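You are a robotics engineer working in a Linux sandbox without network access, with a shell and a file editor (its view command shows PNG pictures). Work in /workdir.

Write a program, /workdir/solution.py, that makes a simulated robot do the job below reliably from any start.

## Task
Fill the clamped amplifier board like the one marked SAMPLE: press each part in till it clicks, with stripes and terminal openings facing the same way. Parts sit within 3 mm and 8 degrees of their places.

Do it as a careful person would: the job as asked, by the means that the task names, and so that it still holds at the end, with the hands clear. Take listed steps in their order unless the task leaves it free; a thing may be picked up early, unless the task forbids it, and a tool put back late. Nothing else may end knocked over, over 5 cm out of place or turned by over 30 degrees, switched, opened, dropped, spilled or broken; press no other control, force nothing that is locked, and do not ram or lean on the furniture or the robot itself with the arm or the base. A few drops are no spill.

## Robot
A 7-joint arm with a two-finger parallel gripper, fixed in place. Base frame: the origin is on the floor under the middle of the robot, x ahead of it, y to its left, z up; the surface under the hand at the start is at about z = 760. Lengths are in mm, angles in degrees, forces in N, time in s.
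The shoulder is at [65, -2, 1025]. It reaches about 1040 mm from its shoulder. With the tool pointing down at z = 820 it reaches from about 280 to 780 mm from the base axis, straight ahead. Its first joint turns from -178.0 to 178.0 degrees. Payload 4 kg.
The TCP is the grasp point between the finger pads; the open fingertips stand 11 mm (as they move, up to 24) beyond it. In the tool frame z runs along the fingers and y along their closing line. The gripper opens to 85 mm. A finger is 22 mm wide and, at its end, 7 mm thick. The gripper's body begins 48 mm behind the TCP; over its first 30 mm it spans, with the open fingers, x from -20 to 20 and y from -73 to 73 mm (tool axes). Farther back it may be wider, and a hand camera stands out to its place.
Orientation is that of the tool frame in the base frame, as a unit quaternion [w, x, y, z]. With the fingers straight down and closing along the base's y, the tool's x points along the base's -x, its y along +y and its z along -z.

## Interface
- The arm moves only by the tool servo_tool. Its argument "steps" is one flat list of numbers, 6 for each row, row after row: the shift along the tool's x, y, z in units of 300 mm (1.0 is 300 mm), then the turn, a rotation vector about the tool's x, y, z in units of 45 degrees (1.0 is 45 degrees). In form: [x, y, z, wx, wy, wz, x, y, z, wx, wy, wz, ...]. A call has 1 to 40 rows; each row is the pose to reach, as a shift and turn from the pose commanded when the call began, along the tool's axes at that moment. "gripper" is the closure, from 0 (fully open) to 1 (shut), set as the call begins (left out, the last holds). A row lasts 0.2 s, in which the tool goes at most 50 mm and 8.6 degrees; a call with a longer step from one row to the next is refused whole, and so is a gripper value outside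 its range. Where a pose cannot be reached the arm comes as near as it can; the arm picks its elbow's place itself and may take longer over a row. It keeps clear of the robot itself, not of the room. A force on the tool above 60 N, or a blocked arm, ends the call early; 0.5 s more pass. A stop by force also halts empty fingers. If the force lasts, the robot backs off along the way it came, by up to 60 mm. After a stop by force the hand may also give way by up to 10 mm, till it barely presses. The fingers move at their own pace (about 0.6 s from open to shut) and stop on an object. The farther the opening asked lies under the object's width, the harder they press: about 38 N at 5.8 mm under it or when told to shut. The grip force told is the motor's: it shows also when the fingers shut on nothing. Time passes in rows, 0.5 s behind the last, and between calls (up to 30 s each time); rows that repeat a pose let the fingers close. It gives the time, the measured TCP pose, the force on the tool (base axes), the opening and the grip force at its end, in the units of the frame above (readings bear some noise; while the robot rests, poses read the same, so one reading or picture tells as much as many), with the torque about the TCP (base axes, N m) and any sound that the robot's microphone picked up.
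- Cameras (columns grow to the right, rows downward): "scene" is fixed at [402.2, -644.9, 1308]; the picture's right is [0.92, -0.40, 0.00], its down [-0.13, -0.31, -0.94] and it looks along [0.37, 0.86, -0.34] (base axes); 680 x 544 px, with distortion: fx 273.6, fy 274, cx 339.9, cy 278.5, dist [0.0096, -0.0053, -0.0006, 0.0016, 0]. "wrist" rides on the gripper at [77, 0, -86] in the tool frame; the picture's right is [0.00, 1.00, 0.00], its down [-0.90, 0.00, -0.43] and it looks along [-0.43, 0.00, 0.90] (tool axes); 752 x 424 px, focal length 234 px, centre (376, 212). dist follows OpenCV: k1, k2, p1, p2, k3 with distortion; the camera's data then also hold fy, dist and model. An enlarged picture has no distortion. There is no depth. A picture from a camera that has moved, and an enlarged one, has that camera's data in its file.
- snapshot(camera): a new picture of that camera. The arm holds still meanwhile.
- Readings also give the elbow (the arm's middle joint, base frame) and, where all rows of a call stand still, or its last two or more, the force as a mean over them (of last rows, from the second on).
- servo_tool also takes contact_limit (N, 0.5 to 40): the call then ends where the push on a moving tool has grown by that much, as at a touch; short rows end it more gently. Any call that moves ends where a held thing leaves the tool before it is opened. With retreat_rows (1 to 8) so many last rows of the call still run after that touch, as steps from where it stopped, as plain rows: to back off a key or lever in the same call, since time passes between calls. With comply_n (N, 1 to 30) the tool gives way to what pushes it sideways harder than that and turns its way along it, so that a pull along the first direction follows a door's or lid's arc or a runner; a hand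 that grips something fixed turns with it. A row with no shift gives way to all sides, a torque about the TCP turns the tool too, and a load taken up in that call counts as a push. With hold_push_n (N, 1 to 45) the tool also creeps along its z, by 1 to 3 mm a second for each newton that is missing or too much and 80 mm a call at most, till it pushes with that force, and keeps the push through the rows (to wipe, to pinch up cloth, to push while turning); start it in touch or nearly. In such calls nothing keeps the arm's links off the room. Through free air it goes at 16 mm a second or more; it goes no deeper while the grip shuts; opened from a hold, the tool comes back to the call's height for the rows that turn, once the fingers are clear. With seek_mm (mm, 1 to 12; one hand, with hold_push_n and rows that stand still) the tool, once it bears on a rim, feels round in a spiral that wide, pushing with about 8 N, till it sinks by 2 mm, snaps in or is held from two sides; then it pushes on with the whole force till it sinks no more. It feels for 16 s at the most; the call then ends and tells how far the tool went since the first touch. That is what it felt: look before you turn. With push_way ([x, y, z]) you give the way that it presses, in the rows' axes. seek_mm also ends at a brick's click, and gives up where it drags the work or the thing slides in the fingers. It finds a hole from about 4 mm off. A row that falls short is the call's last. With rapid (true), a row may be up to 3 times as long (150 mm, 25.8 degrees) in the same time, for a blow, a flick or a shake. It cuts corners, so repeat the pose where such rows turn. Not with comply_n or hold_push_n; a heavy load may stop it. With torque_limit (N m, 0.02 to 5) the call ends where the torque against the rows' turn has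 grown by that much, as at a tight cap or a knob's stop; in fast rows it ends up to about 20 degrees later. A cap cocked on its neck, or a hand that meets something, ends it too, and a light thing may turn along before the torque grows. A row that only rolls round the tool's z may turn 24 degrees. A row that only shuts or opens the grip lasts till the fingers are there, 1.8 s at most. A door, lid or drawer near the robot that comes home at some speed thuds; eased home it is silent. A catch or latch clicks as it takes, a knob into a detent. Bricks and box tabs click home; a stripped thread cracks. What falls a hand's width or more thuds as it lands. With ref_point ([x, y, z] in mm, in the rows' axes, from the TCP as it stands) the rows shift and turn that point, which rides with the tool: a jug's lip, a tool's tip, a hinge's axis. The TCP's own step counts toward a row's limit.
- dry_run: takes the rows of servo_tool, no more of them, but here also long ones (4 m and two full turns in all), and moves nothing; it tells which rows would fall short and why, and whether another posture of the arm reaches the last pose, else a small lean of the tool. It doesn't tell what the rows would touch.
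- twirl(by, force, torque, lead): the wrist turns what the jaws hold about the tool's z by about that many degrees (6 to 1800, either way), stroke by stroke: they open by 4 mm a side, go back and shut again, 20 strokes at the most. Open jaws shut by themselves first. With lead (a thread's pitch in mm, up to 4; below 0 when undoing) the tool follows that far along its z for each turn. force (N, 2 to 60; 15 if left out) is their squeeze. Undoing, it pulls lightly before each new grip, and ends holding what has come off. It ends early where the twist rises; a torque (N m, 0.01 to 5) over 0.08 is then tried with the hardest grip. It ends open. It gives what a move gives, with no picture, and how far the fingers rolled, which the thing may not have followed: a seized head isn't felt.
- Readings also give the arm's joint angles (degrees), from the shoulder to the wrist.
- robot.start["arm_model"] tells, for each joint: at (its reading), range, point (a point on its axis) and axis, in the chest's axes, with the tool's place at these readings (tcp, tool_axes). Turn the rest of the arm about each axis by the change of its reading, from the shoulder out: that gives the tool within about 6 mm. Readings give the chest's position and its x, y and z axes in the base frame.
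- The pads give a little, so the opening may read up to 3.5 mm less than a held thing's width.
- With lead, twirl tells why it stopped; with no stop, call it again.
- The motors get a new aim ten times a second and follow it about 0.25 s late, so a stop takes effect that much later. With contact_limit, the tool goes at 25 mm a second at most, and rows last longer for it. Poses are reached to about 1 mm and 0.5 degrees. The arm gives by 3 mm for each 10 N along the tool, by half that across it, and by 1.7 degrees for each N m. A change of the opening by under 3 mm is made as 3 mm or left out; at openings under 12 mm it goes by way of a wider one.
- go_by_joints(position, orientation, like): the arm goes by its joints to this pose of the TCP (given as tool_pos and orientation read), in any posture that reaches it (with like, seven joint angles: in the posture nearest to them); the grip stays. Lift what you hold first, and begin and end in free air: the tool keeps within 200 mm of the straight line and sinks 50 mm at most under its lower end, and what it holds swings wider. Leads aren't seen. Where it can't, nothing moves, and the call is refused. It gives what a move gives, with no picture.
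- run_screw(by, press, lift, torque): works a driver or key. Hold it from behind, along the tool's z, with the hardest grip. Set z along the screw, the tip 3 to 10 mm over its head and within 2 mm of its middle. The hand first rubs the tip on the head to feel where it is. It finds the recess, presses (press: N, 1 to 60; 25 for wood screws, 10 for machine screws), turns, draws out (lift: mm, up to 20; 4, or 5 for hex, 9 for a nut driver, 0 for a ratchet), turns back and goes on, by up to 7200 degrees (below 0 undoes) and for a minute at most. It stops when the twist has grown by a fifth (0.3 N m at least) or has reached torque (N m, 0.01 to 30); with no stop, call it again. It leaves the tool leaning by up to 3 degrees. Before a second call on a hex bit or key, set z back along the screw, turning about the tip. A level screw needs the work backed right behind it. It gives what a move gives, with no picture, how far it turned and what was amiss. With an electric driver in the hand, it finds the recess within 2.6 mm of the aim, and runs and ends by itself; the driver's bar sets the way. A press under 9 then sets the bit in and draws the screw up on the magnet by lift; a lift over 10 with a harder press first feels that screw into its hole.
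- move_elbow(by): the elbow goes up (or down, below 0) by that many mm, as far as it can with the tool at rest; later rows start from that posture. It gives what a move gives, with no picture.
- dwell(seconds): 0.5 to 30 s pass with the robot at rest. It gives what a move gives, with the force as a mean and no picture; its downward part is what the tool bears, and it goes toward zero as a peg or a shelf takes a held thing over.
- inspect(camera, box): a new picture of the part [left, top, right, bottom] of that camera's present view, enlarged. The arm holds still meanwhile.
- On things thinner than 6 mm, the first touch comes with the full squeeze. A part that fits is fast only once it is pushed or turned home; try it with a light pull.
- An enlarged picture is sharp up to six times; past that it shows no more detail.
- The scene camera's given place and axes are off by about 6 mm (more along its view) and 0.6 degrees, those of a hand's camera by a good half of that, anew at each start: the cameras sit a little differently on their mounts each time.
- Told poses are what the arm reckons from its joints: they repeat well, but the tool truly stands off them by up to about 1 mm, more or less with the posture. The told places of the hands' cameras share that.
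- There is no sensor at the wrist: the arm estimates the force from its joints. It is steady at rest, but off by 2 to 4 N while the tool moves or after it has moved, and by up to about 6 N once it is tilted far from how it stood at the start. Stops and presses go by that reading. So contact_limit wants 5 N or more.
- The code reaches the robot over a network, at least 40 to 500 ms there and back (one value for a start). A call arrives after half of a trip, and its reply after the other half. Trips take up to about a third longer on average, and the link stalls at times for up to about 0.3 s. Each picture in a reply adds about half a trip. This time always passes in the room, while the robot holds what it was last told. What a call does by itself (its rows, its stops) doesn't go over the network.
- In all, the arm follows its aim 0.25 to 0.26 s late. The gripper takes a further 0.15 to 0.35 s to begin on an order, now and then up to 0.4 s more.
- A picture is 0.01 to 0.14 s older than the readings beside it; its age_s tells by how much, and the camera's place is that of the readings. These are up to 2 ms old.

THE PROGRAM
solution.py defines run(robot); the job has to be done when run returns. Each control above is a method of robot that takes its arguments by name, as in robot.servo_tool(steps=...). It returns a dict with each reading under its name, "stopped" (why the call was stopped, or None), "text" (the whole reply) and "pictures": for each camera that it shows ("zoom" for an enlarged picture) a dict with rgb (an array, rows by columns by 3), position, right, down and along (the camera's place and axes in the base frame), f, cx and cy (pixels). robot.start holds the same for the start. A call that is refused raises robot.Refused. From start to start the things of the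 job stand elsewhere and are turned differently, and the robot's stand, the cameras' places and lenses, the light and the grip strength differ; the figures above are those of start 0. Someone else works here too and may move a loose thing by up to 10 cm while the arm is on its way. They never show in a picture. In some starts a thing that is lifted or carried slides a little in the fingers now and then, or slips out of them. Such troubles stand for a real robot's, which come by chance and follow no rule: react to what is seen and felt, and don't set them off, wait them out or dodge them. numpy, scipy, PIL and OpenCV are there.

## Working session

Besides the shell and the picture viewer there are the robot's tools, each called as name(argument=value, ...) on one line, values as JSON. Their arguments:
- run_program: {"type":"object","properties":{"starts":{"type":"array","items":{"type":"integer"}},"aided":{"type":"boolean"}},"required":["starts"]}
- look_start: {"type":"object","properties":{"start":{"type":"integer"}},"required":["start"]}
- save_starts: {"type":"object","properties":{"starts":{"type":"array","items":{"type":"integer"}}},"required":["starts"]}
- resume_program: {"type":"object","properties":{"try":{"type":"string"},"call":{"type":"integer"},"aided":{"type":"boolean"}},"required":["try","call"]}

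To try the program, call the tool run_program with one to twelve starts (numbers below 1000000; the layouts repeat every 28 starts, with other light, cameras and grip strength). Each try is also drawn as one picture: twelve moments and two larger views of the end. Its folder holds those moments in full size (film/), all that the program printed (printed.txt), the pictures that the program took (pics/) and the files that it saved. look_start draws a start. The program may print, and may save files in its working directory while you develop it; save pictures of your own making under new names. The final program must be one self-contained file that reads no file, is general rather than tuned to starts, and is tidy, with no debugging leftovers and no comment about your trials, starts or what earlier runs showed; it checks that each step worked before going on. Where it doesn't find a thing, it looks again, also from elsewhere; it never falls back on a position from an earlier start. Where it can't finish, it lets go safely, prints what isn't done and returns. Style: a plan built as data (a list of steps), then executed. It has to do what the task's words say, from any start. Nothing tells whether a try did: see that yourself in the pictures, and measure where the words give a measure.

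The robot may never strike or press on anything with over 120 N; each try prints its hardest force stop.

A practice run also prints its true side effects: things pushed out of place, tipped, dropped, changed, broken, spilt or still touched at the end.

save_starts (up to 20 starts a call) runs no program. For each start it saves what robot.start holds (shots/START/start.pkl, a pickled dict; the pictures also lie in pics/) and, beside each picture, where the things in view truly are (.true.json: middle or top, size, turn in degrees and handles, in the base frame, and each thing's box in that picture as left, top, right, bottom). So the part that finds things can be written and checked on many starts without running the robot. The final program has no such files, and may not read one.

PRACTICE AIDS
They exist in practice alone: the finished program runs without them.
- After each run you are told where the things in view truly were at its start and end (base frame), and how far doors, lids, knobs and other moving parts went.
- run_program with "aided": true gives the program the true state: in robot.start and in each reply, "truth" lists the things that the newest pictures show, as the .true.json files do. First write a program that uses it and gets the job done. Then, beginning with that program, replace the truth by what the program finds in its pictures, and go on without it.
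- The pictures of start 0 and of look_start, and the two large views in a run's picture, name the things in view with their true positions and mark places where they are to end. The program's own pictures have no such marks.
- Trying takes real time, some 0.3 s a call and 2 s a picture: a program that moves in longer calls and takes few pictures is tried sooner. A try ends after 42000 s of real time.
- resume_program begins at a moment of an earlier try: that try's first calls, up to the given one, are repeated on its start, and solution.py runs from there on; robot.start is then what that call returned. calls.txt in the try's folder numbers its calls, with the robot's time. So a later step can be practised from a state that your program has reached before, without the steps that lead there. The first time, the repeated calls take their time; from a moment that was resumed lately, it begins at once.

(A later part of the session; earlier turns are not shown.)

```bash
cd /workdir && ls -la src dev && wc -l src/*.py
```

```text
dev:
total 128
drwxr-xr-x 2 agent agent 4096 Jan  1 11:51 .
drwxr-xr-x 8 agent agent 4096 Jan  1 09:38 ..
-rw-r--r-- 1 agent agent 2905 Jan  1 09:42 ba.py
-rwxr-xr-x 1 agent agent  142 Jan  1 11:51 build.sh
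-rw-r--r-- 1 agent agent 1881 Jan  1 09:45 calib0.py
-rw-r--r-- 1 agent agent  883 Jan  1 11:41 dv.py
-rw-r--r-- 1 agent agent  853 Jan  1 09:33 ex1.py
-rw-r--r-- 1 agent agent  621 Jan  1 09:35 ex2.py
-rw-r--r-- 1 agent agent 3837 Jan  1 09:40 ex3.py
-rw-r--r-- 1 agent agent 4322 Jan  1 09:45 ex4.py
-rw-r--r-- 1 agent agent  995 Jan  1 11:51 ex5.py
-rw-r--r-- 1 agent agent 1102 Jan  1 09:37 grip_meas.py
-rw-r--r-- 1 agent agent 1867 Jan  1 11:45 ld.py
-rw-r--r-- 1 agent agent 1402 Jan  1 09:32 lib0.py
-rwxr-xr-x 1 agent agent  142 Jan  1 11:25 mk.sh
-rw-r--r-- 1 agent agent  612 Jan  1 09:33 mont.py
-rw-r--r-- 1 agent agent 1786 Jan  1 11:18 ph1.py
-rw-r--r-- 1 agent agent 1021 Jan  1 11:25 ph2.py
-rw-r--r-- 1 agent agent 1756 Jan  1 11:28 ph3.py
-rw-r--r-- 1 agent agent 1879 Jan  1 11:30 ph4.py
-rw-r--r-- 1 agent agent 1879 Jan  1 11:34 ph5.py
-rw-r--r-- 1 agent agent 2286 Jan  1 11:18 ph_common.py
-rw-r--r-- 1 agent agent  689 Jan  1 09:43 t1.py
-rw-r--r-- 1 agent agent  906 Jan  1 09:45 t2.py
-rw-r--r-- 1 agent agent 1350 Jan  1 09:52 t3.py
-rw-r--r-- 1 agent agent 2664 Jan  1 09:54 t4.py
-rw-r--r-- 1 agent agent 3319 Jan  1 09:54 t5.py
-rw-r--r-- 1 agent agent 1688 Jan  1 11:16 t6.py
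-rw-r--r-- 1 agent agent 1495 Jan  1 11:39 t7.py
-rw-r--r-- 1 agent agent 1157 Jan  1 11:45 t8.py
-rw-r--r-- 1 agent agent  879 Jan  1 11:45 t9.py

src:
total 88
drwxr-xr-x 2 agent agent  4096 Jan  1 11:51 .
drwxr-xr-x 8 agent agent  4096 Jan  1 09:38 ..
-rw-r--r-- 1 agent agent  8299 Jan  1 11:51 p1_base.py
-rw-r--r-- 1 agent agent  8627 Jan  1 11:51 p2_camera.py
-rw-r--r-- 1 agent agent 14423 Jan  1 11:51 p3_shapes.py
-rw-r--r-- 1 agent agent  2423 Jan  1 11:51 p3b_hand.py
-rw-r--r-- 1 agent agent  6159 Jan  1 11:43 p4_fit.py
-rw-r--r-- 1 agent agent  9950 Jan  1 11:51 p5_bench.py
-rw-r--r-- 1 agent agent  7612 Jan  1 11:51 p5b_setup.py
-rw-r--r-- 1 agent agent  7264 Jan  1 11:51 p6_eyes.py
  220 src/p1_base.py
  178 src/p2_camera.py
  285 src/p3_shapes.py
   57 src/p3b_hand.py
  108 src/p4_fit.py
  196 src/p5_bench.py
  149 src/p5b_setup.py
  132 src/p6_eyes.py
 1325 total
```

```bash
cd /workdir && cat src/p1_base.py src/p2_camera.py
```

```text
from functools import cache, cached_property
from itertools import product

import cv2
import numpy as np
from scipy import ndimage
from scipy.optimize import least_squares
from scipy.spatial import cKDTree
from scipy.spatial.transform import Rotation

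# ---------------------------------------------------------------- geometry

X, Y, Z = np.eye(3)
DOWN = np.diag([-1.0, 1.0, -1.0])


class Trouble(Exception):
    """A step did not work out; the scene has to be looked at afresh."""


def rot(vector):
    """Rotation matrices from rotation vectors in degrees."""
    return Rotation.from_rotvec(np.radians(vector)).as_matrix()


def rotvec(matrix):
    return np.degrees(Rotation.from_matrix(matrix).as_rotvec())


def about(axis, degrees):
    return rot(np.multiply.outer(degrees, axis))


def unit(v):
    return v / np.maximum(np.linalg.norm(v, axis=-1, keepdims=True), 1e-9)


def wrap(degrees, period=360.0):
    return (degrees + period / 2) % period - period / 2


def heading(v):
    return np.degrees(np.arctan2(v[1], v[0]))


def angle(a, b):
    return np.degrees(np.arccos(np.clip(unit(a) @ unit(b), -1, 1)))


def shortest_turn(a, b):
    """Rotation vector that takes direction a to direction b."""
    return unit(np.cross(a, b)) * angle(a, b)


class Pose:
    """A rigid transform: origin p and axes R."""

    def __init__(self, p=(0, 0, 0), R=np.eye(3)):
        self.p, self.R = np.array(p, float), np.array(R, float)

    def __matmul__(self, other):
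        if isinstance(other, Pose):
            return Pose(self.p + self.R @ other.p, self.R @ other.R)
        return np.asarray(other, float) @ self.R.T + self.p

    def inv(self):
        return Pose(-self.R.T @ self.p, self.R.T)

    def shifted(self, shift):
        return Pose(self.p + shift, self.R)

    def nudged(self, step):
        """Shifted by step[:3] and turned about its own origin by step[3:], both in outer axes."""
        return Pose(self.p + step[:3], rot(step[3:]) @ self.R)

    def at_height(self, z):
        return Pose([*self.p[:2], z], self.R)


def angle_between(a, b):
    """By how many degrees two poses are turned against each other."""
    return np.degrees(np.arccos(np.clip(((a.R * b.R).sum() - 1) / 2, -1, 1)))


def tool_axes(yaw, lean=0.0):
    """Fingers down, camera toward yaw + 180; a positive lean lifts the camera's side."""
    return about(Z, yaw) @ about(Y, lean) @ DOWN


def swing_twist(R):
    """Splits a tool orientation into a tilt (rotation vector) and a yaw."""
    swing = shortest_turn(-Z, R[:, 2])
    return swing, heading((rot(-swing) @ R @ DOWN)[:, 0])


# ---------------------------------------------------------------- arm


class Kinematics:
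    """The arm's joint model, for telling beforehand which poses are within easy reach."""

    def __init__(self, start):
        model = start["arm_model"]
        chest = Pose(start["chest position"], np.array(start["chest axes"]).T)
        self.zero = np.array(model["at"])
        self.low, self.high = np.array(model["range"]).T
        self.points = chest @ model["point"]
        self.axes = unit(np.array(model["axis"]) @ chest.R.T)
        self.tool = chest @ Pose(model["tcp"], rot(rotvec(np.array(model["tool_axes"]).T)))

    def forward(self, joints):
        """The tool's pose and its Jacobian, with turns in degrees."""
        turns = rot(self.axes * (joints - self.zero)[:, None])
        R, p, axes, points = np.eye(3), np.zeros(3), [], []
        for turn, axis, point in zip(turns, self.axes, self.points):
            axes.append(R @ axis)
            points.append(p + R @ point)
            R = R @ turn
            p = points[-1] - R @ point
        tool, axes = Pose(p, R) @ self.tool, np.array(axes)
        return tool, np.hstack([np.radians(np.cross(axes, tool.p - points)), axes]).T

    def follow(self, joints, poses):
        """Joint angles after tracking the poses, and the least margin to a limit on the way."""
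        weight = np.array([0.2, 0.2, 0.2, 1, 1, 1])
        joints, margin = np.array(joints, float), np.inf
        for goal in poses:
            for _ in range(12):
                tool, jacobian = self.forward(joints)
                error = weight * np.r_[goal.p - tool.p, rotvec(goal.R @ tool.R.T)]
                if np.abs(error).max() < 0.1:
                    break
                J = weight[:, None] * jacobian
                inverse = J.T @ np.linalg.inv(J @ J.T + 0.003 * np.eye(6))
                step = inverse @ error
                joints = joints + step * min(1, 25 / np.abs(step).max())
            else:
                return joints, -np.inf
            room = np.minimum(joints - self.low, self.high - joints)
            margin = min(margin, room.min(), joints[3] - 12)
        return joints, margin

    def seed(self, pose):
        """A rough elbow-up posture for the pose."""
        azimuth = heading(pose.p)
        return np.array([azimuth, 50, 0, 65, 0, 65, wrap(swing_twist(pose.R)[1] - azimuth + 180)])

    def margin(self, *poses):
        """How many degrees the joints keep from their limits through these poses."""
        first = poses[0]
        joints = self.seed(first)
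        return self.follow(joints, poses)[1]


def blend(a, b, laps=0, step=40.0, turn=7.5):
    """Poses along the straight way from a to b, with extra whole turns of the yaw."""
    (swing_a, yaw_a), (swing_b, yaw_b) = swing_twist(a.R), swing_twist(b.R)
    twist = wrap(yaw_b - yaw_a) + 360 * laps
    turning = abs(twist) + np.linalg.norm(swing_b - swing_a)
    count = int(np.ceil(max(1, np.linalg.norm(b.p - a.p) / step, turning / turn)))
    return [Pose(a.p + t * (b.p - a.p), rot(swing_a + t * (swing_b - swing_a)) @ tool_axes(yaw_a + t * twist))
            for t in np.arange(1, count + 1) / count]


class Arm:
    """Moves the tool along poses given in the base frame."""

    def __init__(self, robot):
        self.robot = robot
        self.kinematics = Kinematics(robot.start)
        self.bias = np.zeros(3)
        self.note(robot.start)
        self.aim = self.pose

    def note(self, reply):
        w, x, y, z = reply["orientation"]
        self.pose = Pose(reply["tool_pos"] + self.bias, Rotation.from_quat([x, y, z, w]).as_matrix())
        self.joints = np.array(reply["joint angles"])
        self.opening = reply["opening"]
        self.force = np.array(reply["force"])
        self.reply = reply

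    def adjust(self, seen):
        """Takes in the tool's pose as a picture's data tell it, which is finer than the readings."""
        self.bias += 0.1 * (seen.p - self.pose.p)
        if np.linalg.norm(self.force) < 5:
            self.aim = self.aim.nudged(0.25 * np.r_[seen.p - self.aim.p, rotvec(seen.R @ self.aim.R.T)])
        self.pose = seen

    def run(self, poses, **options):
        """Runs the poses as rows; returns why that was stopped, or None."""
        for first in range(0, len(poses), 40):
            rows = [self.aim.inv() @ pose for pose in poses[first:first + 40]]
            steps = np.concatenate([np.r_[row.p / 300, rotvec(row.R) / 45] for row in rows])
            self.note(self.robot.servo_tool(steps=steps.tolist(), **options))
            self.aim = self.aim @ rows[-1]
            if self.reply["stopped"] or np.linalg.norm(self.aim.p - self.pose.p) > 8:
                self.aim = self.pose
                return self.reply["stopped"] or "fell short"
        return None

    def way(self, goals, step=40.0):
        """Rows through the goals, each leg turning the way round that the wrist allows."""
        rows, here, joints = [], self.aim, self.joints
        for goal in goals:
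            twist = wrap(swing_twist(goal.R)[1] - swing_twist(here.R)[1])
            options = []
            for laps in (0, -np.sign(twist)):
                leg = blend(here, goal, laps, step)
                options.append((*self.kinematics.follow(joints, leg[:-1:2] + leg[-1:]), leg))
                if options[-1][1] > 0:
                    break
            joints, _, leg = max(options, key=lambda option: option[1])
            rows, here = rows + leg, goal
        return rows

    def move(self, *goals, step=40.0, **options):
        stopped = self.run(self.way(goals, step), **options)
        if stopped:
            raise Trouble(f"the arm was stopped on its way: {stopped}")


# ---------------------------------------------------------------- pictures

MOUNT = Pose([76.8, 0, -85.9], about(Y, -25.5) @ about(Z, 90))
WIDTH, HEIGHT, FOCAL = 752, 424, 234.0
PAINTS = ["red", "blue", "yellow", "orange", "green", "purple", "dark", "grey", "white", "metal", "any"]
HUES = {"red": (358, 13), "blue": (212, 18), "yellow": (48, 13), "orange": (22, 13), "green": (135, 40),
        "purple": (270, 26)}


def sample(image, uv, border=0.0):
    """Bilinear image values at picture coordinates of any shape."""
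    flat = np.nan_to_num(uv.reshape(-1, 2) - 0.5, nan=-9).clip(-9, 9999).astype(np.float32)
    count = len(flat)
    grid = np.zeros((count // 1000 + 1, 1000, 2), np.float32)
    grid.reshape(-1, 2)[:count] = flat
    values = cv2.remap(image, grid, None, cv2.INTER_LINEAR, borderValue=(border,) * 4)
    return values.reshape(-1, *image.shape[2:])[:count].reshape(uv.shape[:-1] + image.shape[2:])


def blur(image, sigma):
    return cv2.GaussianBlur(image, (0, 0), sigma)


def disc(radius):
    span = np.arange(-int(radius), int(radius) + 1)
    return (np.hypot(*np.meshgrid(span, span)) <= radius + 0.3).astype(np.uint8)


def morph(mask, operation, radius):
    return cv2.morphologyEx(mask.astype(np.uint8), operation, disc(radius)) > 0


def ramp(values, zero, one):
    return np.clip((values - zero) / (one - zero), 0, 1)


def pink(rgb):
    r, g, b = np.moveaxis(rgb + 1.0, -1, 0)
    return (r > 1.12 * g) & (b > g + 0.15 * (r - g)) & (b < 1.05 * r) & (g > 0.55 * r) & (r > 60)


def crimson(rgb):
    r, g, b = np.moveaxis(rgb + 1.0, -1, 0)
    return (r > 1.4 * g) & (r > 1.35 * b) & (r > 45) & ~pink(rgb)


class View:
    """A picture with its camera's place, and the maps that are made from it."""

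    def __init__(self, picture, correction=Pose(), balance=1.0):
        axes = np.array([picture["right"], picture["down"], picture["along"]]).T
        told = Pose(picture["position"], rot(rotvec(axes)))
        self.pose, self.tool = told @ correction, told @ MOUNT.inv()
        self.f, self.centre = picture["f"], np.array([picture["cx"], picture["cy"]])
        self.raw = picture["rgb"]
        rgb = self.raw * balance
        self.rgb = (rgb * 185 / max(np.percentile(rgb[::4, ::4].max(-1), 75), 30)).astype(np.float32)
        self.size = np.array(rgb.shape[1::-1])

    def project(self, points, pose=None):
        pose = pose or self.pose
        local = (points - pose.p) @ pose.R
        return local[..., :2] / np.maximum(local[..., 2:], 1e-3) * self.f + self.centre

    def rays(self, uv):
        flat = (uv - self.centre) / self.f
        return np.concatenate([flat, np.ones_like(flat[..., :1])], -1) @ self.pose.R.T

    def ground(self, uv, z):
        """Where the rays through these pixels meet the level z."""
        rays = self.rays(uv)
        return self.pose.p + rays * ((z - self.pose.p[2]) / np.minimum(rays[..., 2:], -1e-3))

    def inside(self, uv, rim=2):
        return ((uv > rim) & (uv < self.size - rim)).all(-1)

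    def scale(self, point):
        """Pixels per mm at that point."""
        return self.f / max((point - self.pose.p) @ self.pose.R[:, 2], 1.0)

    def furnish(self, blocks, target):
        """Notes for each pixel which known block it shows, how far that is off, and its paint."""
        self.zoom = self.scale(target)
        rays = self.rays(np.moveaxis(np.indices(self.size // 2).T * 2.0 + 1, 0, 0))
        depth, owner = np.full(rays.shape[:2], 3000, np.float32), np.zeros(rays.shape[:2], np.uint8)
        for number, block in enumerate(blocks, 1):
            uv = self.project(block.corners()) / 2
            (left, top), (right, bottom) = np.clip([uv.min(0), uv.max(0) + 2], 0, self.size // 2).astype(int)
            window = np.s_[top:bottom, left:right]
            reach = block.hit(self.pose.p, rays[window])
            owner[window][reach < depth[window]] = number
            depth[window] = np.minimum(depth[window], reach)
        self.depth, owner = (image.repeat(2, 0).repeat(2, 1) for image in (depth, owner))
        self.backdrop = np.array(["dark"] + [block.paint for block in blocks])[owner]
        return self

    def hidden(self, points):
        """Whether known blocks stand between the camera and the points."""
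        u, v = np.moveaxis(np.clip(self.project(points), 0, self.size - 1).astype(int), -1, 0)
        return self.depth[v, u] < (points - self.pose.p) @ self.pose.R[:, 2] - 2.5

    def shows(self, points, rim=2):
        return self.inside(self.project(points), rim) & ~self.hidden(points)

    @cached_property
    def tone(self):
        return blur(np.log(self.rgb + 12), max(0.7, 0.13 * self.zoom))

    @cached_property
    def slopes(self):
        """The strength of the picture's edges against its grain, and twice their normals' angle."""
        smooth = blur(self.tone, max(0.7, 0.13 * self.zoom))
        across, down = cv2.Sobel(smooth, -1, 1, 0), cv2.Sobel(smooth, -1, 0, 1)
        xx, xy, yy = (across * across).sum(-1), (across * down).sum(-1), (down * down).sum(-1)
        size = np.sqrt(xx + yy)
        return size / (np.median(size[::3, ::3]) + 0.03 / max(1, 0.2 * self.zoom)), np.arctan2(2 * xy, xx - yy)

    @cached_property
    def edges(self):
        """Edge directions as double-angle vectors, spread widely and narrowly."""
        size, double = self.slopes
        pixels = np.indices(self.size).T + 0.5
        step = np.stack([np.cos(double / 2), np.sin(double / 2)], -1)
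        ridge = (size > sample(size, pixels + step)) & (size >= sample(size, pixels - step))
        strength = ridge * ramp(size, 1.1, 3.5) * (self.backdrop != "hand")
        lines = (strength[..., None] * np.stack([np.cos(double), np.sin(double)], -1)).astype(np.float32)
        maps = []
        for sigma in (1.3 * self.zoom, max(1.0, 0.4 * self.zoom)):
            spread = blur(lines, sigma) * np.float32(2.5 * sigma)
            maps.append(spread / np.maximum(np.linalg.norm(spread, axis=-1, keepdims=True), 1))
        return maps

    @cached_property
    def bluish(self):
        """How much bluer than the table round about a pixel is, from 0 to 1."""
        smooth = blur(self.rgb + 12, 0.9 * self.zoom)
        blue = np.log(smooth[..., 2] / smooth[..., 0])
        table = (np.abs(blue) < 0.16) & (smooth[..., 1] > 95) & (self.backdrop == "table")
        coded = np.clip(128 + 600 * np.where(table, blue, 0.02), 0, 255).astype(np.uint8)
        around = (cv2.medianBlur(coded, min(int(48 * self.zoom) | 1, 251)) - 128.0) / 600
        return ramp(blue - around, 0.01, 0.05)

    @cached_property
    def bare(self):
        """Where the bare table or the bare foam shows."""
        smooth = blur(self.rgb, 1.5)
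        walls = morph(self.slopes[0] > 1.9, cv2.MORPH_CLOSE, 2)
        _, labels, stats, _ = cv2.connectedComponentsWithStats((~walls).astype(np.uint8), connectivity=4)
        wide = (stats[:, 4] > 600 * self.zoom ** 2) & (np.bincount(labels[self.backdrop == "table"], None, len(stats)) > 50)
        neutral = (smooth.max(-1) < 1.2 * smooth.min(-1)) & (smooth[..., 1] > 65)
        bare = (wide[labels] & ~walls & neutral & (self.bluish < 0.9)) | (pink(smooth) & (self.backdrop == "foam"))
        return ~morph(morph(~bare, cv2.MORPH_OPEN, min(2.2 * self.zoom, 9)), cv2.MORPH_ERODE, 2)

    @cached_property
    def paints(self):
        """For each paint: 1 where it stands out from the backdrop, 0 where it tells nothing, -1 where it is absent."""
        hue, saturation, value = cv2.split(cv2.cvtColor(blur(self.rgb, 0.8), cv2.COLOR_RGB2HSV))
        vivid = ramp(saturation, 0.24, 0.4) * ramp(value, 15, 35)
        match = {name: vivid * ramp(np.abs(wrap(hue - middle)), 1.4 * width, 0.8 * width)
                 for name, (middle, width) in HUES.items()}
        neutral = ramp(saturation, 0.36, 0.2) * ~pink(self.rgb)
        match["dark"] = ramp(value, 125, 85) * ramp(saturation * value, 45, 25)
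        match["metal"] = neutral * ramp(value, 35, 65)
        match["grey"] = match["metal"] * self.bluish
        match["white"] = neutral * ramp(value, 70, 130)
        match["any"] = 1 - vivid * ramp(value, 60, 100) * ~pink(self.rgb)
        maps = []
        for name in PAINTS:
            news = np.where(self.backdrop == name, 0.15, 1.0)
            if name not in HUES:
                news = np.where(self.backdrop == "dark", np.minimum(news, 0.5), news)
                news = np.where(self.bare, 0.5 if name == "grey" else -0.3, news)
            if name == "any":
                news = 0.3 + 0.4 * news
            maps.append(match[name] * (1 + news) - 1)
        return np.stack(maps, -1).astype(np.float32)
```

```bash
cd /workdir && cat src/p3_shapes.py src/p3b_hand.py
```

```text
# ---------------------------------------------------------------- shapes of the parts

PIN = 6.0
PIN_WIDTH = 1.4
SHARP, OUTLINE = 0, 1


class Box:
    """A solid block between two corners, given in a frame."""

    def __init__(self, frame, low, high, paint=""):
        low, high = np.array(low, float), np.array(high, float)
        self.pose, self.half, self.paint = frame @ Pose((low + high) / 2), np.abs(high - low) / 2, paint

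    def corners(self):
        return self.pose @ (self.half * (np.indices((2, 2, 2)).reshape(3, -1).T * 2 - 1))

    def distance(self, points):
        """Distance of the points from the block, negative inside it."""
        gap = np.abs(self.pose.inv() @ points) - self.half
        return np.linalg.norm(np.maximum(gap, 0), axis=-1) + np.minimum(gap.max(-1), 0)

    def hit(self, origin, rays):
        """After how many of their own lengths the rays enter the block."""
        start, slope = self.pose.inv() @ origin, 1 / (rays @ self.pose.R + 1e-9)
        middle, span = -start * slope, self.half * np.abs(slope)
        enter, leave = (middle - span).max(-1), (middle + span).min(-1)
        return np.where((enter < leave) & (enter > 0), enter, np.inf)

    def top(self):
        return self.pose.p[2] + self.half[2]


def rectangle(width, depth, z=0.0):
    return np.array([[-1, -1, 0], [1, -1, 0], [1, 1, 0], [-1, 1, 0]]) * [width / 2, depth / 2, 0] + z * Z


def circle(radius, sides, z=0.0):
    return radius * about(Z, np.arange(sides) * 360 / sides) @ X + z * Z


def spread(length, pitch):
    """Evenly spread fractions of a length, about a pitch apart."""
    count = max(1, int(round(length / pitch)))
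    return (np.arange(count) + 0.5) / count


class Shape:
    """Sample points on a thing's painted faces and on its edges.

    skin rows: point, normal, area, paint.
    edge rows: point, tangent, both faces' normals, SHARP or OUTLINE, weight, and a gate with its limit:
    the sample is hidden by the thing itself unless the cosine between gate and line of sight exceeds the limit.
    """

    def __init__(self, pitch):
        self.pitch, self.skin, self.edges = pitch, [], []

    def dot(self, point, normal, area, paint):
        name = paint(point, normal) if callable(paint) else paint
        self.skin.append([*point, *normal, area, PAINTS.index(name)])

    def line(self, a, b, normal, other, kind=SHARP, weight=1.0, gate=Z, limit=-2.0):
        a, b = np.array(a, float), np.array(b, float)
        length = np.linalg.norm(b - a)
        steps = spread(length, self.pitch)
        for t in steps:
            self.edges.append([*(a + t * (b - a)), *((b - a) / length), *normal, *other, kind,
                               weight * length / len(steps), *gate, limit])

    def mark(self, corners, normal, weight=1.0):
        """The border of a mark on a flat face."""
        for a, b in zip(corners, np.roll(corners, -1, 0)):
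            self.line(a, b, normal, normal, weight=weight)

    def block_edges(self, low, high, bevel=0.2):
        middle, half = np.add(low, high) / 2, np.subtract(high, low) / 2
        for axis in range(3):
            along, one, two = np.roll(np.eye(3), -axis, 0)
            for a, b in ((one, two), (one, -two), (-one, two), (-one, -two)):
                centre = middle + (a + b) * (half - bevel)
                self.line(centre - along * half, centre + along * half, a, b)

    def block_faces(self, low, high, paint):
        middle, size = np.add(low, high) / 2, np.subtract(high, low)
        for axis in range(3):
            normal, one, two = np.roll(np.eye(3), -axis, 0)
            across, along = spread(size @ one, self.pitch) - 0.5, spread(size @ two, self.pitch) - 0.5
            area = (size @ one) * (size @ two) / len(across) / len(along)
            for side, s, t in product((-1, 1), across, along):
                self.dot(middle + size * (side * normal / 2 + s * one + t * two), side * normal, area, paint)

    def ring(self, radius, z, first, second, weight=1.0):
        """A circular edge between two faces whose normals are given as (outward, upward)."""
        sides = max(8, int(2 * np.pi * radius / self.pitch))
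        for out in circle(1, sides):
            self.edges.append([*(out * radius + z * Z), -out[1], out[0], 0, *(first[0] * out + first[1] * Z),
                               *(second[0] * out + second[1] * Z), SHARP, weight * 2 * np.pi * radius / sides, *Z, -2])

    def lathe(self, profile, paint):
        """A round body from its (radius, height) profile, given from the bottom up."""
        profile = np.array(profile, float)
        normals = unit(np.diff(profile, axis=0)[:, ::-1] * [1, -1])
        for (radius, z), first, second in zip(profile[1:-1], normals, normals[1:]):
            self.ring(radius, z, first, second)
        for a, b, normal in zip(profile, profile[1:], normals):
            length = np.linalg.norm(b - a)
            steps = spread(length, self.pitch)
            for radius, z in a + steps[:, None] * (b - a):
                sides = max(3, int(round(2 * np.pi * radius / self.pitch)))
                for out in circle(1, sides):
                    area = 2 * np.pi * radius / sides * length / len(steps)
                    self.dot(out * radius + z * Z, normal[0] * out + normal[1] * Z, area, paint)
            if normal[0] > 0.9:
                outs = circle(1, 48 if self.pitch < 2 else 16)
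                for before, out, after in zip(np.roll(outs, 1, 0), outs, np.roll(outs, -1, 0)):
                    self.line(out * a[0] + a[1] * Z, out * b[0] + b[1] * Z, unit(before + out), unit(out + after),
                              OUTLINE)

    def pin(self, x, width, shade):
        """A pin under a body that reaches about `shade` mm beyond it."""
        corners = rectangle(width, PIN_WIDTH)
        for top, corner in product(np.arange(0, PIN, 2.0), corners):
            at = corner + [x, 0, -top]
            self.line(at, at - 2 * Z, X * np.sign(corner), Y * np.sign(corner), OUTLINE, 1.5, -Z,
                      -np.sin(np.arctan((top + 0.3) / shade)))
        tip = corners + [x, 0, -PIN]
        for a, b in zip(tip, np.roll(tip, -1, 0)):
            self.line(a, b, unit(np.cross(b - a, Z)), -Z, OUTLINE, 1.5, -Z, -np.sin(np.arctan(PIN / shade)))

    def finish(self):
        self.skin = np.array(self.skin, np.float32).reshape(-1, 8)
        self.edges = np.array(self.edges, np.float32)
        return self


class Kind:
    """A kind of part. Its frame: origin under the body's middle, z up, x along its row of pins."""

    def __init__(self, name, style, size, paint, spacing=0.0, pin_width=PIN_WIDTH):
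        self.name, self.style, self.paint, self.spacing, self.pin_width = name, style, paint, spacing, pin_width
        self.size = np.array(size, float)
        self.width, self.depth, self.height = size
        self.low, self.high = self.size * [-0.5, -0.5, 0], self.size * [0.5, 0.5, 1]
        self.round = style in ("can", "choke", "knob")
        self.keyed = style in ("can", "terminal")
        self.pin = PIN if spacing else 0.0
        self.middle = Z * self.height / 2
        self.rough, self.fine = self.build(max(2.5, self.width / 7)), self.build(1.0)
        base = circle(self.width / 2, 16) if self.round else rectangle(self.width, self.depth)
        self.body = np.vstack([base, base + self.height * Z])
        self.tips = np.array([[x, 0, -self.pin] for x in (-spacing / 2, spacing / 2)])
        self.hull = np.vstack([self.body, self.tips])
        self.cloud = np.vstack([self.hull, self.tips * [1, 1, 0.5]] + [base + t * self.height * Z for t in (0.25, 0.5, 0.75)])
        rolls = np.arange(0, 360, 10 if self.round and spacing else 180)
        turns = np.concatenate([about(Z, rolls), about(X, 180) @ about(Z, rolls)])
        if abs(self.depth - self.height) < 4 and not self.round:
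            turns = np.concatenate([turns, about(X, 90) @ turns])
        slips = np.arange(-6, 6.1, 1) if style == "fins" else [0]
        self.twins = [Pose(self.middle + slip * X, turn) @ Pose(-self.middle) for turn in turns for slip in slips]

    def build(self, pitch):
        shape = Shape(pitch)
        getattr(self, "build_" + self.style)(shape)
        for x in (-self.spacing / 2, self.spacing / 2) if self.spacing else ():
            shape.pin(x, self.pin_width, (self.width + self.depth) / 4)
        return shape.finish()

    def chamfered(self, chamfer):
        radius, top = self.width / 2, self.height
        return [(0, 0), (radius - chamfer, 0), (radius, chamfer), (radius, top - chamfer), (radius - chamfer, top),
                (0, top)]

    def build_block(self, shape):
        shape.block_edges(self.low, self.high)
        shape.block_faces(self.low, self.high, self.paint)

    def build_terminal(self, shape):
        """A block with two brass screws on top and two openings toward -y."""
        def paint(point, normal):
            near = abs(abs(point[0]) - 5) < 2.4
            if near and normal[2] > 0.5 and abs(point[1]) < 2.4:
                return "yellow"
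            return "dark" if near and normal[1] < -0.5 and 2 < point[2] < 8 else "grey"
        shape.block_edges(self.low, self.high)
        shape.block_faces(self.low, self.high, paint)
        for x in (-5, 5):
            shape.mark(circle(2.4, 8, self.height) + x * X, Z)
            shape.mark(rectangle(5, 6)[:, [0, 2, 1]] + [x, -self.depth / 2, 5], -Y)

    def build_can(self, shape):
        """A sleeved cylinder with a bare top and a white stripe toward +x."""
        radius, stripe = self.width / 2, 28.0
        lid = 0.82 * radius - 1

        def paint(point, normal):
            if normal[2] > 0.9 and np.hypot(*point[:2]) < lid:
                return "metal"
            return "white" if normal[2] > -0.9 and abs(heading(point)) < stripe else self.paint
        shape.lathe(self.chamfered(0.2 + radius / 14), paint)
        shape.ring(lid, self.height, (0, 1), (0, 1))
        for out in about(Z, np.array([-stripe, stripe])) @ X:
            shape.line(out * radius + Z, out * radius + Z * (self.height - 1), out, out, weight=1.5)

    def build_choke(self, shape):
        """Copper windings between two dark flanges."""
        radius, top, flange = self.width / 2, self.height, 3.0
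        shape.lathe([(0, 0), (radius, 0), (radius, flange), (radius, top - flange), (radius, top), (0, top)],
                    lambda point, normal: "orange" if flange < point[2] < top - flange else "dark")

    def build_knob(self, shape):
        """A ribbed cylinder with a bore underneath."""
        def paint(point, normal):
            if normal[2] < -0.9 and np.hypot(*point[:2]) < 3:
                return "dark"
            return "grey" if abs(normal[2]) > 0.9 else "any"
        shape.lathe(self.chamfered(1.0), paint)
        shape.ring(3.4, 0, (0, -1), (0, -1), weight=2.0)

    def build_fins(self, shape):
        """A base plate with eight fins across it."""
        plate, fin = 4.0, 1.6
        pitch = (self.width - fin) / 7

        def paint(point, normal):
            aside = abs(wrap(point[0] - pitch / 2, pitch))
            if point[2] < plate or abs(normal[0]) > 0.5 or (shape.pitch < 2 and aside < 0.7):
                return "metal"
            return "dark" if shape.pitch < 2 and aside > 1.7 else "any"
        shape.block_faces(self.low, self.high, paint)
        shape.block_edges(self.low, [*self.high[:2], plate], bevel=0)
        shape.edges = [edge for edge in shape.edges if edge[2] < plate - 0.2]
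        for x, side in product(np.linspace(-1, 1, 8) * (self.width - fin) / 2, (-1, 1)):
            at = np.array([x + side * fin / 2, self.depth / 2, self.height])
            outer = abs(at[0]) > self.width / 2 - 0.1
            weight = 1.0 if outer else 0.3
            shape.line(at * [1, -1, 1], at, Z, side * X if outer else Z, weight=weight)
            for way in (-1, 1):
                top = at * [1, way, 1]
                shape.line([*top[:2], plate], top, way * Y, side * X if outer else way * Y, weight=weight)

    def box(self, pose):
        return Box(pose, self.low, self.high)

    def rests(self):
        """The ways it can lie or stand, before turning about the vertical."""
        rolls = {"can": range(0, 360, 45), "choke": (0, 45, 90, 135), "knob": (0,), "terminal": (0, 90, 180)}
        lying = [about(X, 90) @ about(Z, roll) for roll in rolls.get(self.style, (0, 90))]
        return np.array(lying + [np.eye(3), about(X, 180)])


RED_FUSE = Kind("red fuse", "block", (19, 5, 12), "red", 9.2, 5.2)
BLUE_FUSE = Kind("blue fuse", "block", (19, 5, 12), "blue", 9.2, 5.2)
FILM = Kind("film capacitor", "block", (18, 10, 15), "yellow", 11)
RELAY = Kind("relay", "block", (20, 16, 16), "orange", 12)
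TERMINAL = Kind("terminal block", "terminal", (20, 12, 15), "grey", 10)
GREEN_CAN = Kind("green capacitor", "can", (13, 13, 20), "green", 5.2)
PURPLE_CAN = Kind("purple capacitor", "can", (13, 13, 20), "purple", 5.2)
BIG_CAN = Kind("large capacitor", "can", (25, 25, 35.2), "dark", 10)
CHOKE = Kind("choke", "choke", (18, 18, 18.4), "orange", 8)
HEAT_SINK = Kind("heat sink", "fins", (40, 22, 29), "metal", 24)
KNOB = Kind("knob", "knob", (16, 16, 16), "grey")
KINDS = [RED_FUSE, BLUE_FUSE, FILM, RELAY, GREEN_CAN, PURPLE_CAN, CHOKE, BIG_CAN, HEAT_SINK, TERMINAL, KNOB]


class Place:
    """A place on the board's drawing, and the kinds of parts that fit its holes."""

    def __init__(self, name, x, y, *kinds):
        self.name, self.at, self.kinds = name, Pose([x, y, KNOB_SEAT if KNOB in kinds else 0]), kinds


KNOB_SEAT = 10.5
FUSES, SLIM_CANS = (RED_FUSE, BLUE_FUSE), (GREEN_CAN, PURPLE_CAN)
PLACES = [Place("C1", -82, 45, BIG_CAN), Place("C2", -42, 45, BIG_CAN), Place("HS1", 7, 45, HEAT_SINK),
          Place("L1", 54, 45, CHOKE), Place("L2", 86, 45, CHOKE),
          Place("F1", -88, 3, *FUSES), Place("F2", -60, 3, *FUSES),
          Place("C3", -33, 3, *SLIM_CANS), Place("C5", -9, 3, *SLIM_CANS), Place("C6", 15, 3, *SLIM_CANS),
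          Place("C4", 39, 3, *SLIM_CANS), Place("C7", 64, 3, FILM), Place("C8", 90, 3, FILM),
          Place("J1", -86, -40, TERMINAL), Place("K1", -50, -40, RELAY), Place("K2", -14, -40, RELAY),
          Place("J2", 22, -40, TERMINAL), Place("VOL", 56, -40, KNOB), Place("BASS", 88, -40, KNOB)]
HOLES = np.array([place.at.p + tip * [1, 1, 0] for place in PLACES if KNOB not in place.kinds
                  for tip in place.kinds[0].tips])


# ---------------------------------------------------------------- the hand's shape

FINGER = 11.0
PAD = 34.0


def tip_reach(opening):
    """How far the fingertips stand beyond the TCP."""
    return np.sqrt(57.15 ** 2 - (opening / 2 - 6) ** 2) - 34.2


def finger_blocks(opening):
    """Corners of the blocks that make up both fingers, in the tool frame."""
    half, tip = opening / 2, tip_reach(opening)
    blocks = [([-FINGER, half, tip - 38], [FINGER, half + 7, tip]),
              ([-8, half + 7, tip - 40], [8, half + 13, tip - 7]),
              ([-15, max(0, half - 10), -50], [15, half + 29, tip - 38])]
    return [(np.multiply(low, [1, side, 1]), np.multiply(high, [1, side, 1])) for low, high in blocks for side in (-1, 1)]


def palm_blocks(opening):
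    """Corners of the blocks that make up the hand's body, its camera and the wrist."""
    side = max(opening / 2 + 52, 50)
    return [([-21, -side, -80], [21, side, -46]), ([-40, -45, -135], [40, 45, -74]),
            ([-54, -25, -115], [-28, 25, -76]), ([40, -17, -114], [90, 17, -77]), ([60, -17, -114], [98, 17, -92]),
            ([-48, -48, -165], [80, 48, -128]), ([-50, -50, -340], [50, 50, -160])]


def hand_boxes(tool, opening):
    return [Box(tool, low, high, "hand") for low, high in finger_blocks(opening) + palm_blocks(opening)[:1]]


def surface(blocks, pitch):
    """Points on the blocks' faces, each followed by its face's normal."""
    rows = []
    for low, high in blocks:
        low, high = np.minimum(low, high), np.maximum(low, high)
        lines = [np.linspace(a, b, int(np.ceil((b - a) / pitch)) + 1) for a, b in zip(low, high)]
        for axis, (side, level) in product(range(3), ((-1, low), (1, high))):
            face = np.meshgrid(*lines[:axis], level[axis], *lines[axis + 1:])
            points = np.stack(face, -1).reshape(-1, 3)
            rows.append(np.hstack([points, np.tile(side * np.eye(3)[axis], (len(points), 1))]))
    return np.vstack(rows)


@cache
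def hand_surfaces(opening):
    """The surfaces of the fingers' ends, and of the rest of the hand."""
    blocks = finger_blocks(opening)
    return surface(blocks[:4], 2.0), surface(blocks[4:] + palm_blocks(opening), 12.0)


def undersides(R, opening):
    """Points of both surfaces that face down when the tool has these axes, from the TCP."""
    return [rows[rows[:, 3:] @ R[2] < -0.05, :3] @ R.T for rows in hand_surfaces(round(opening))]
```

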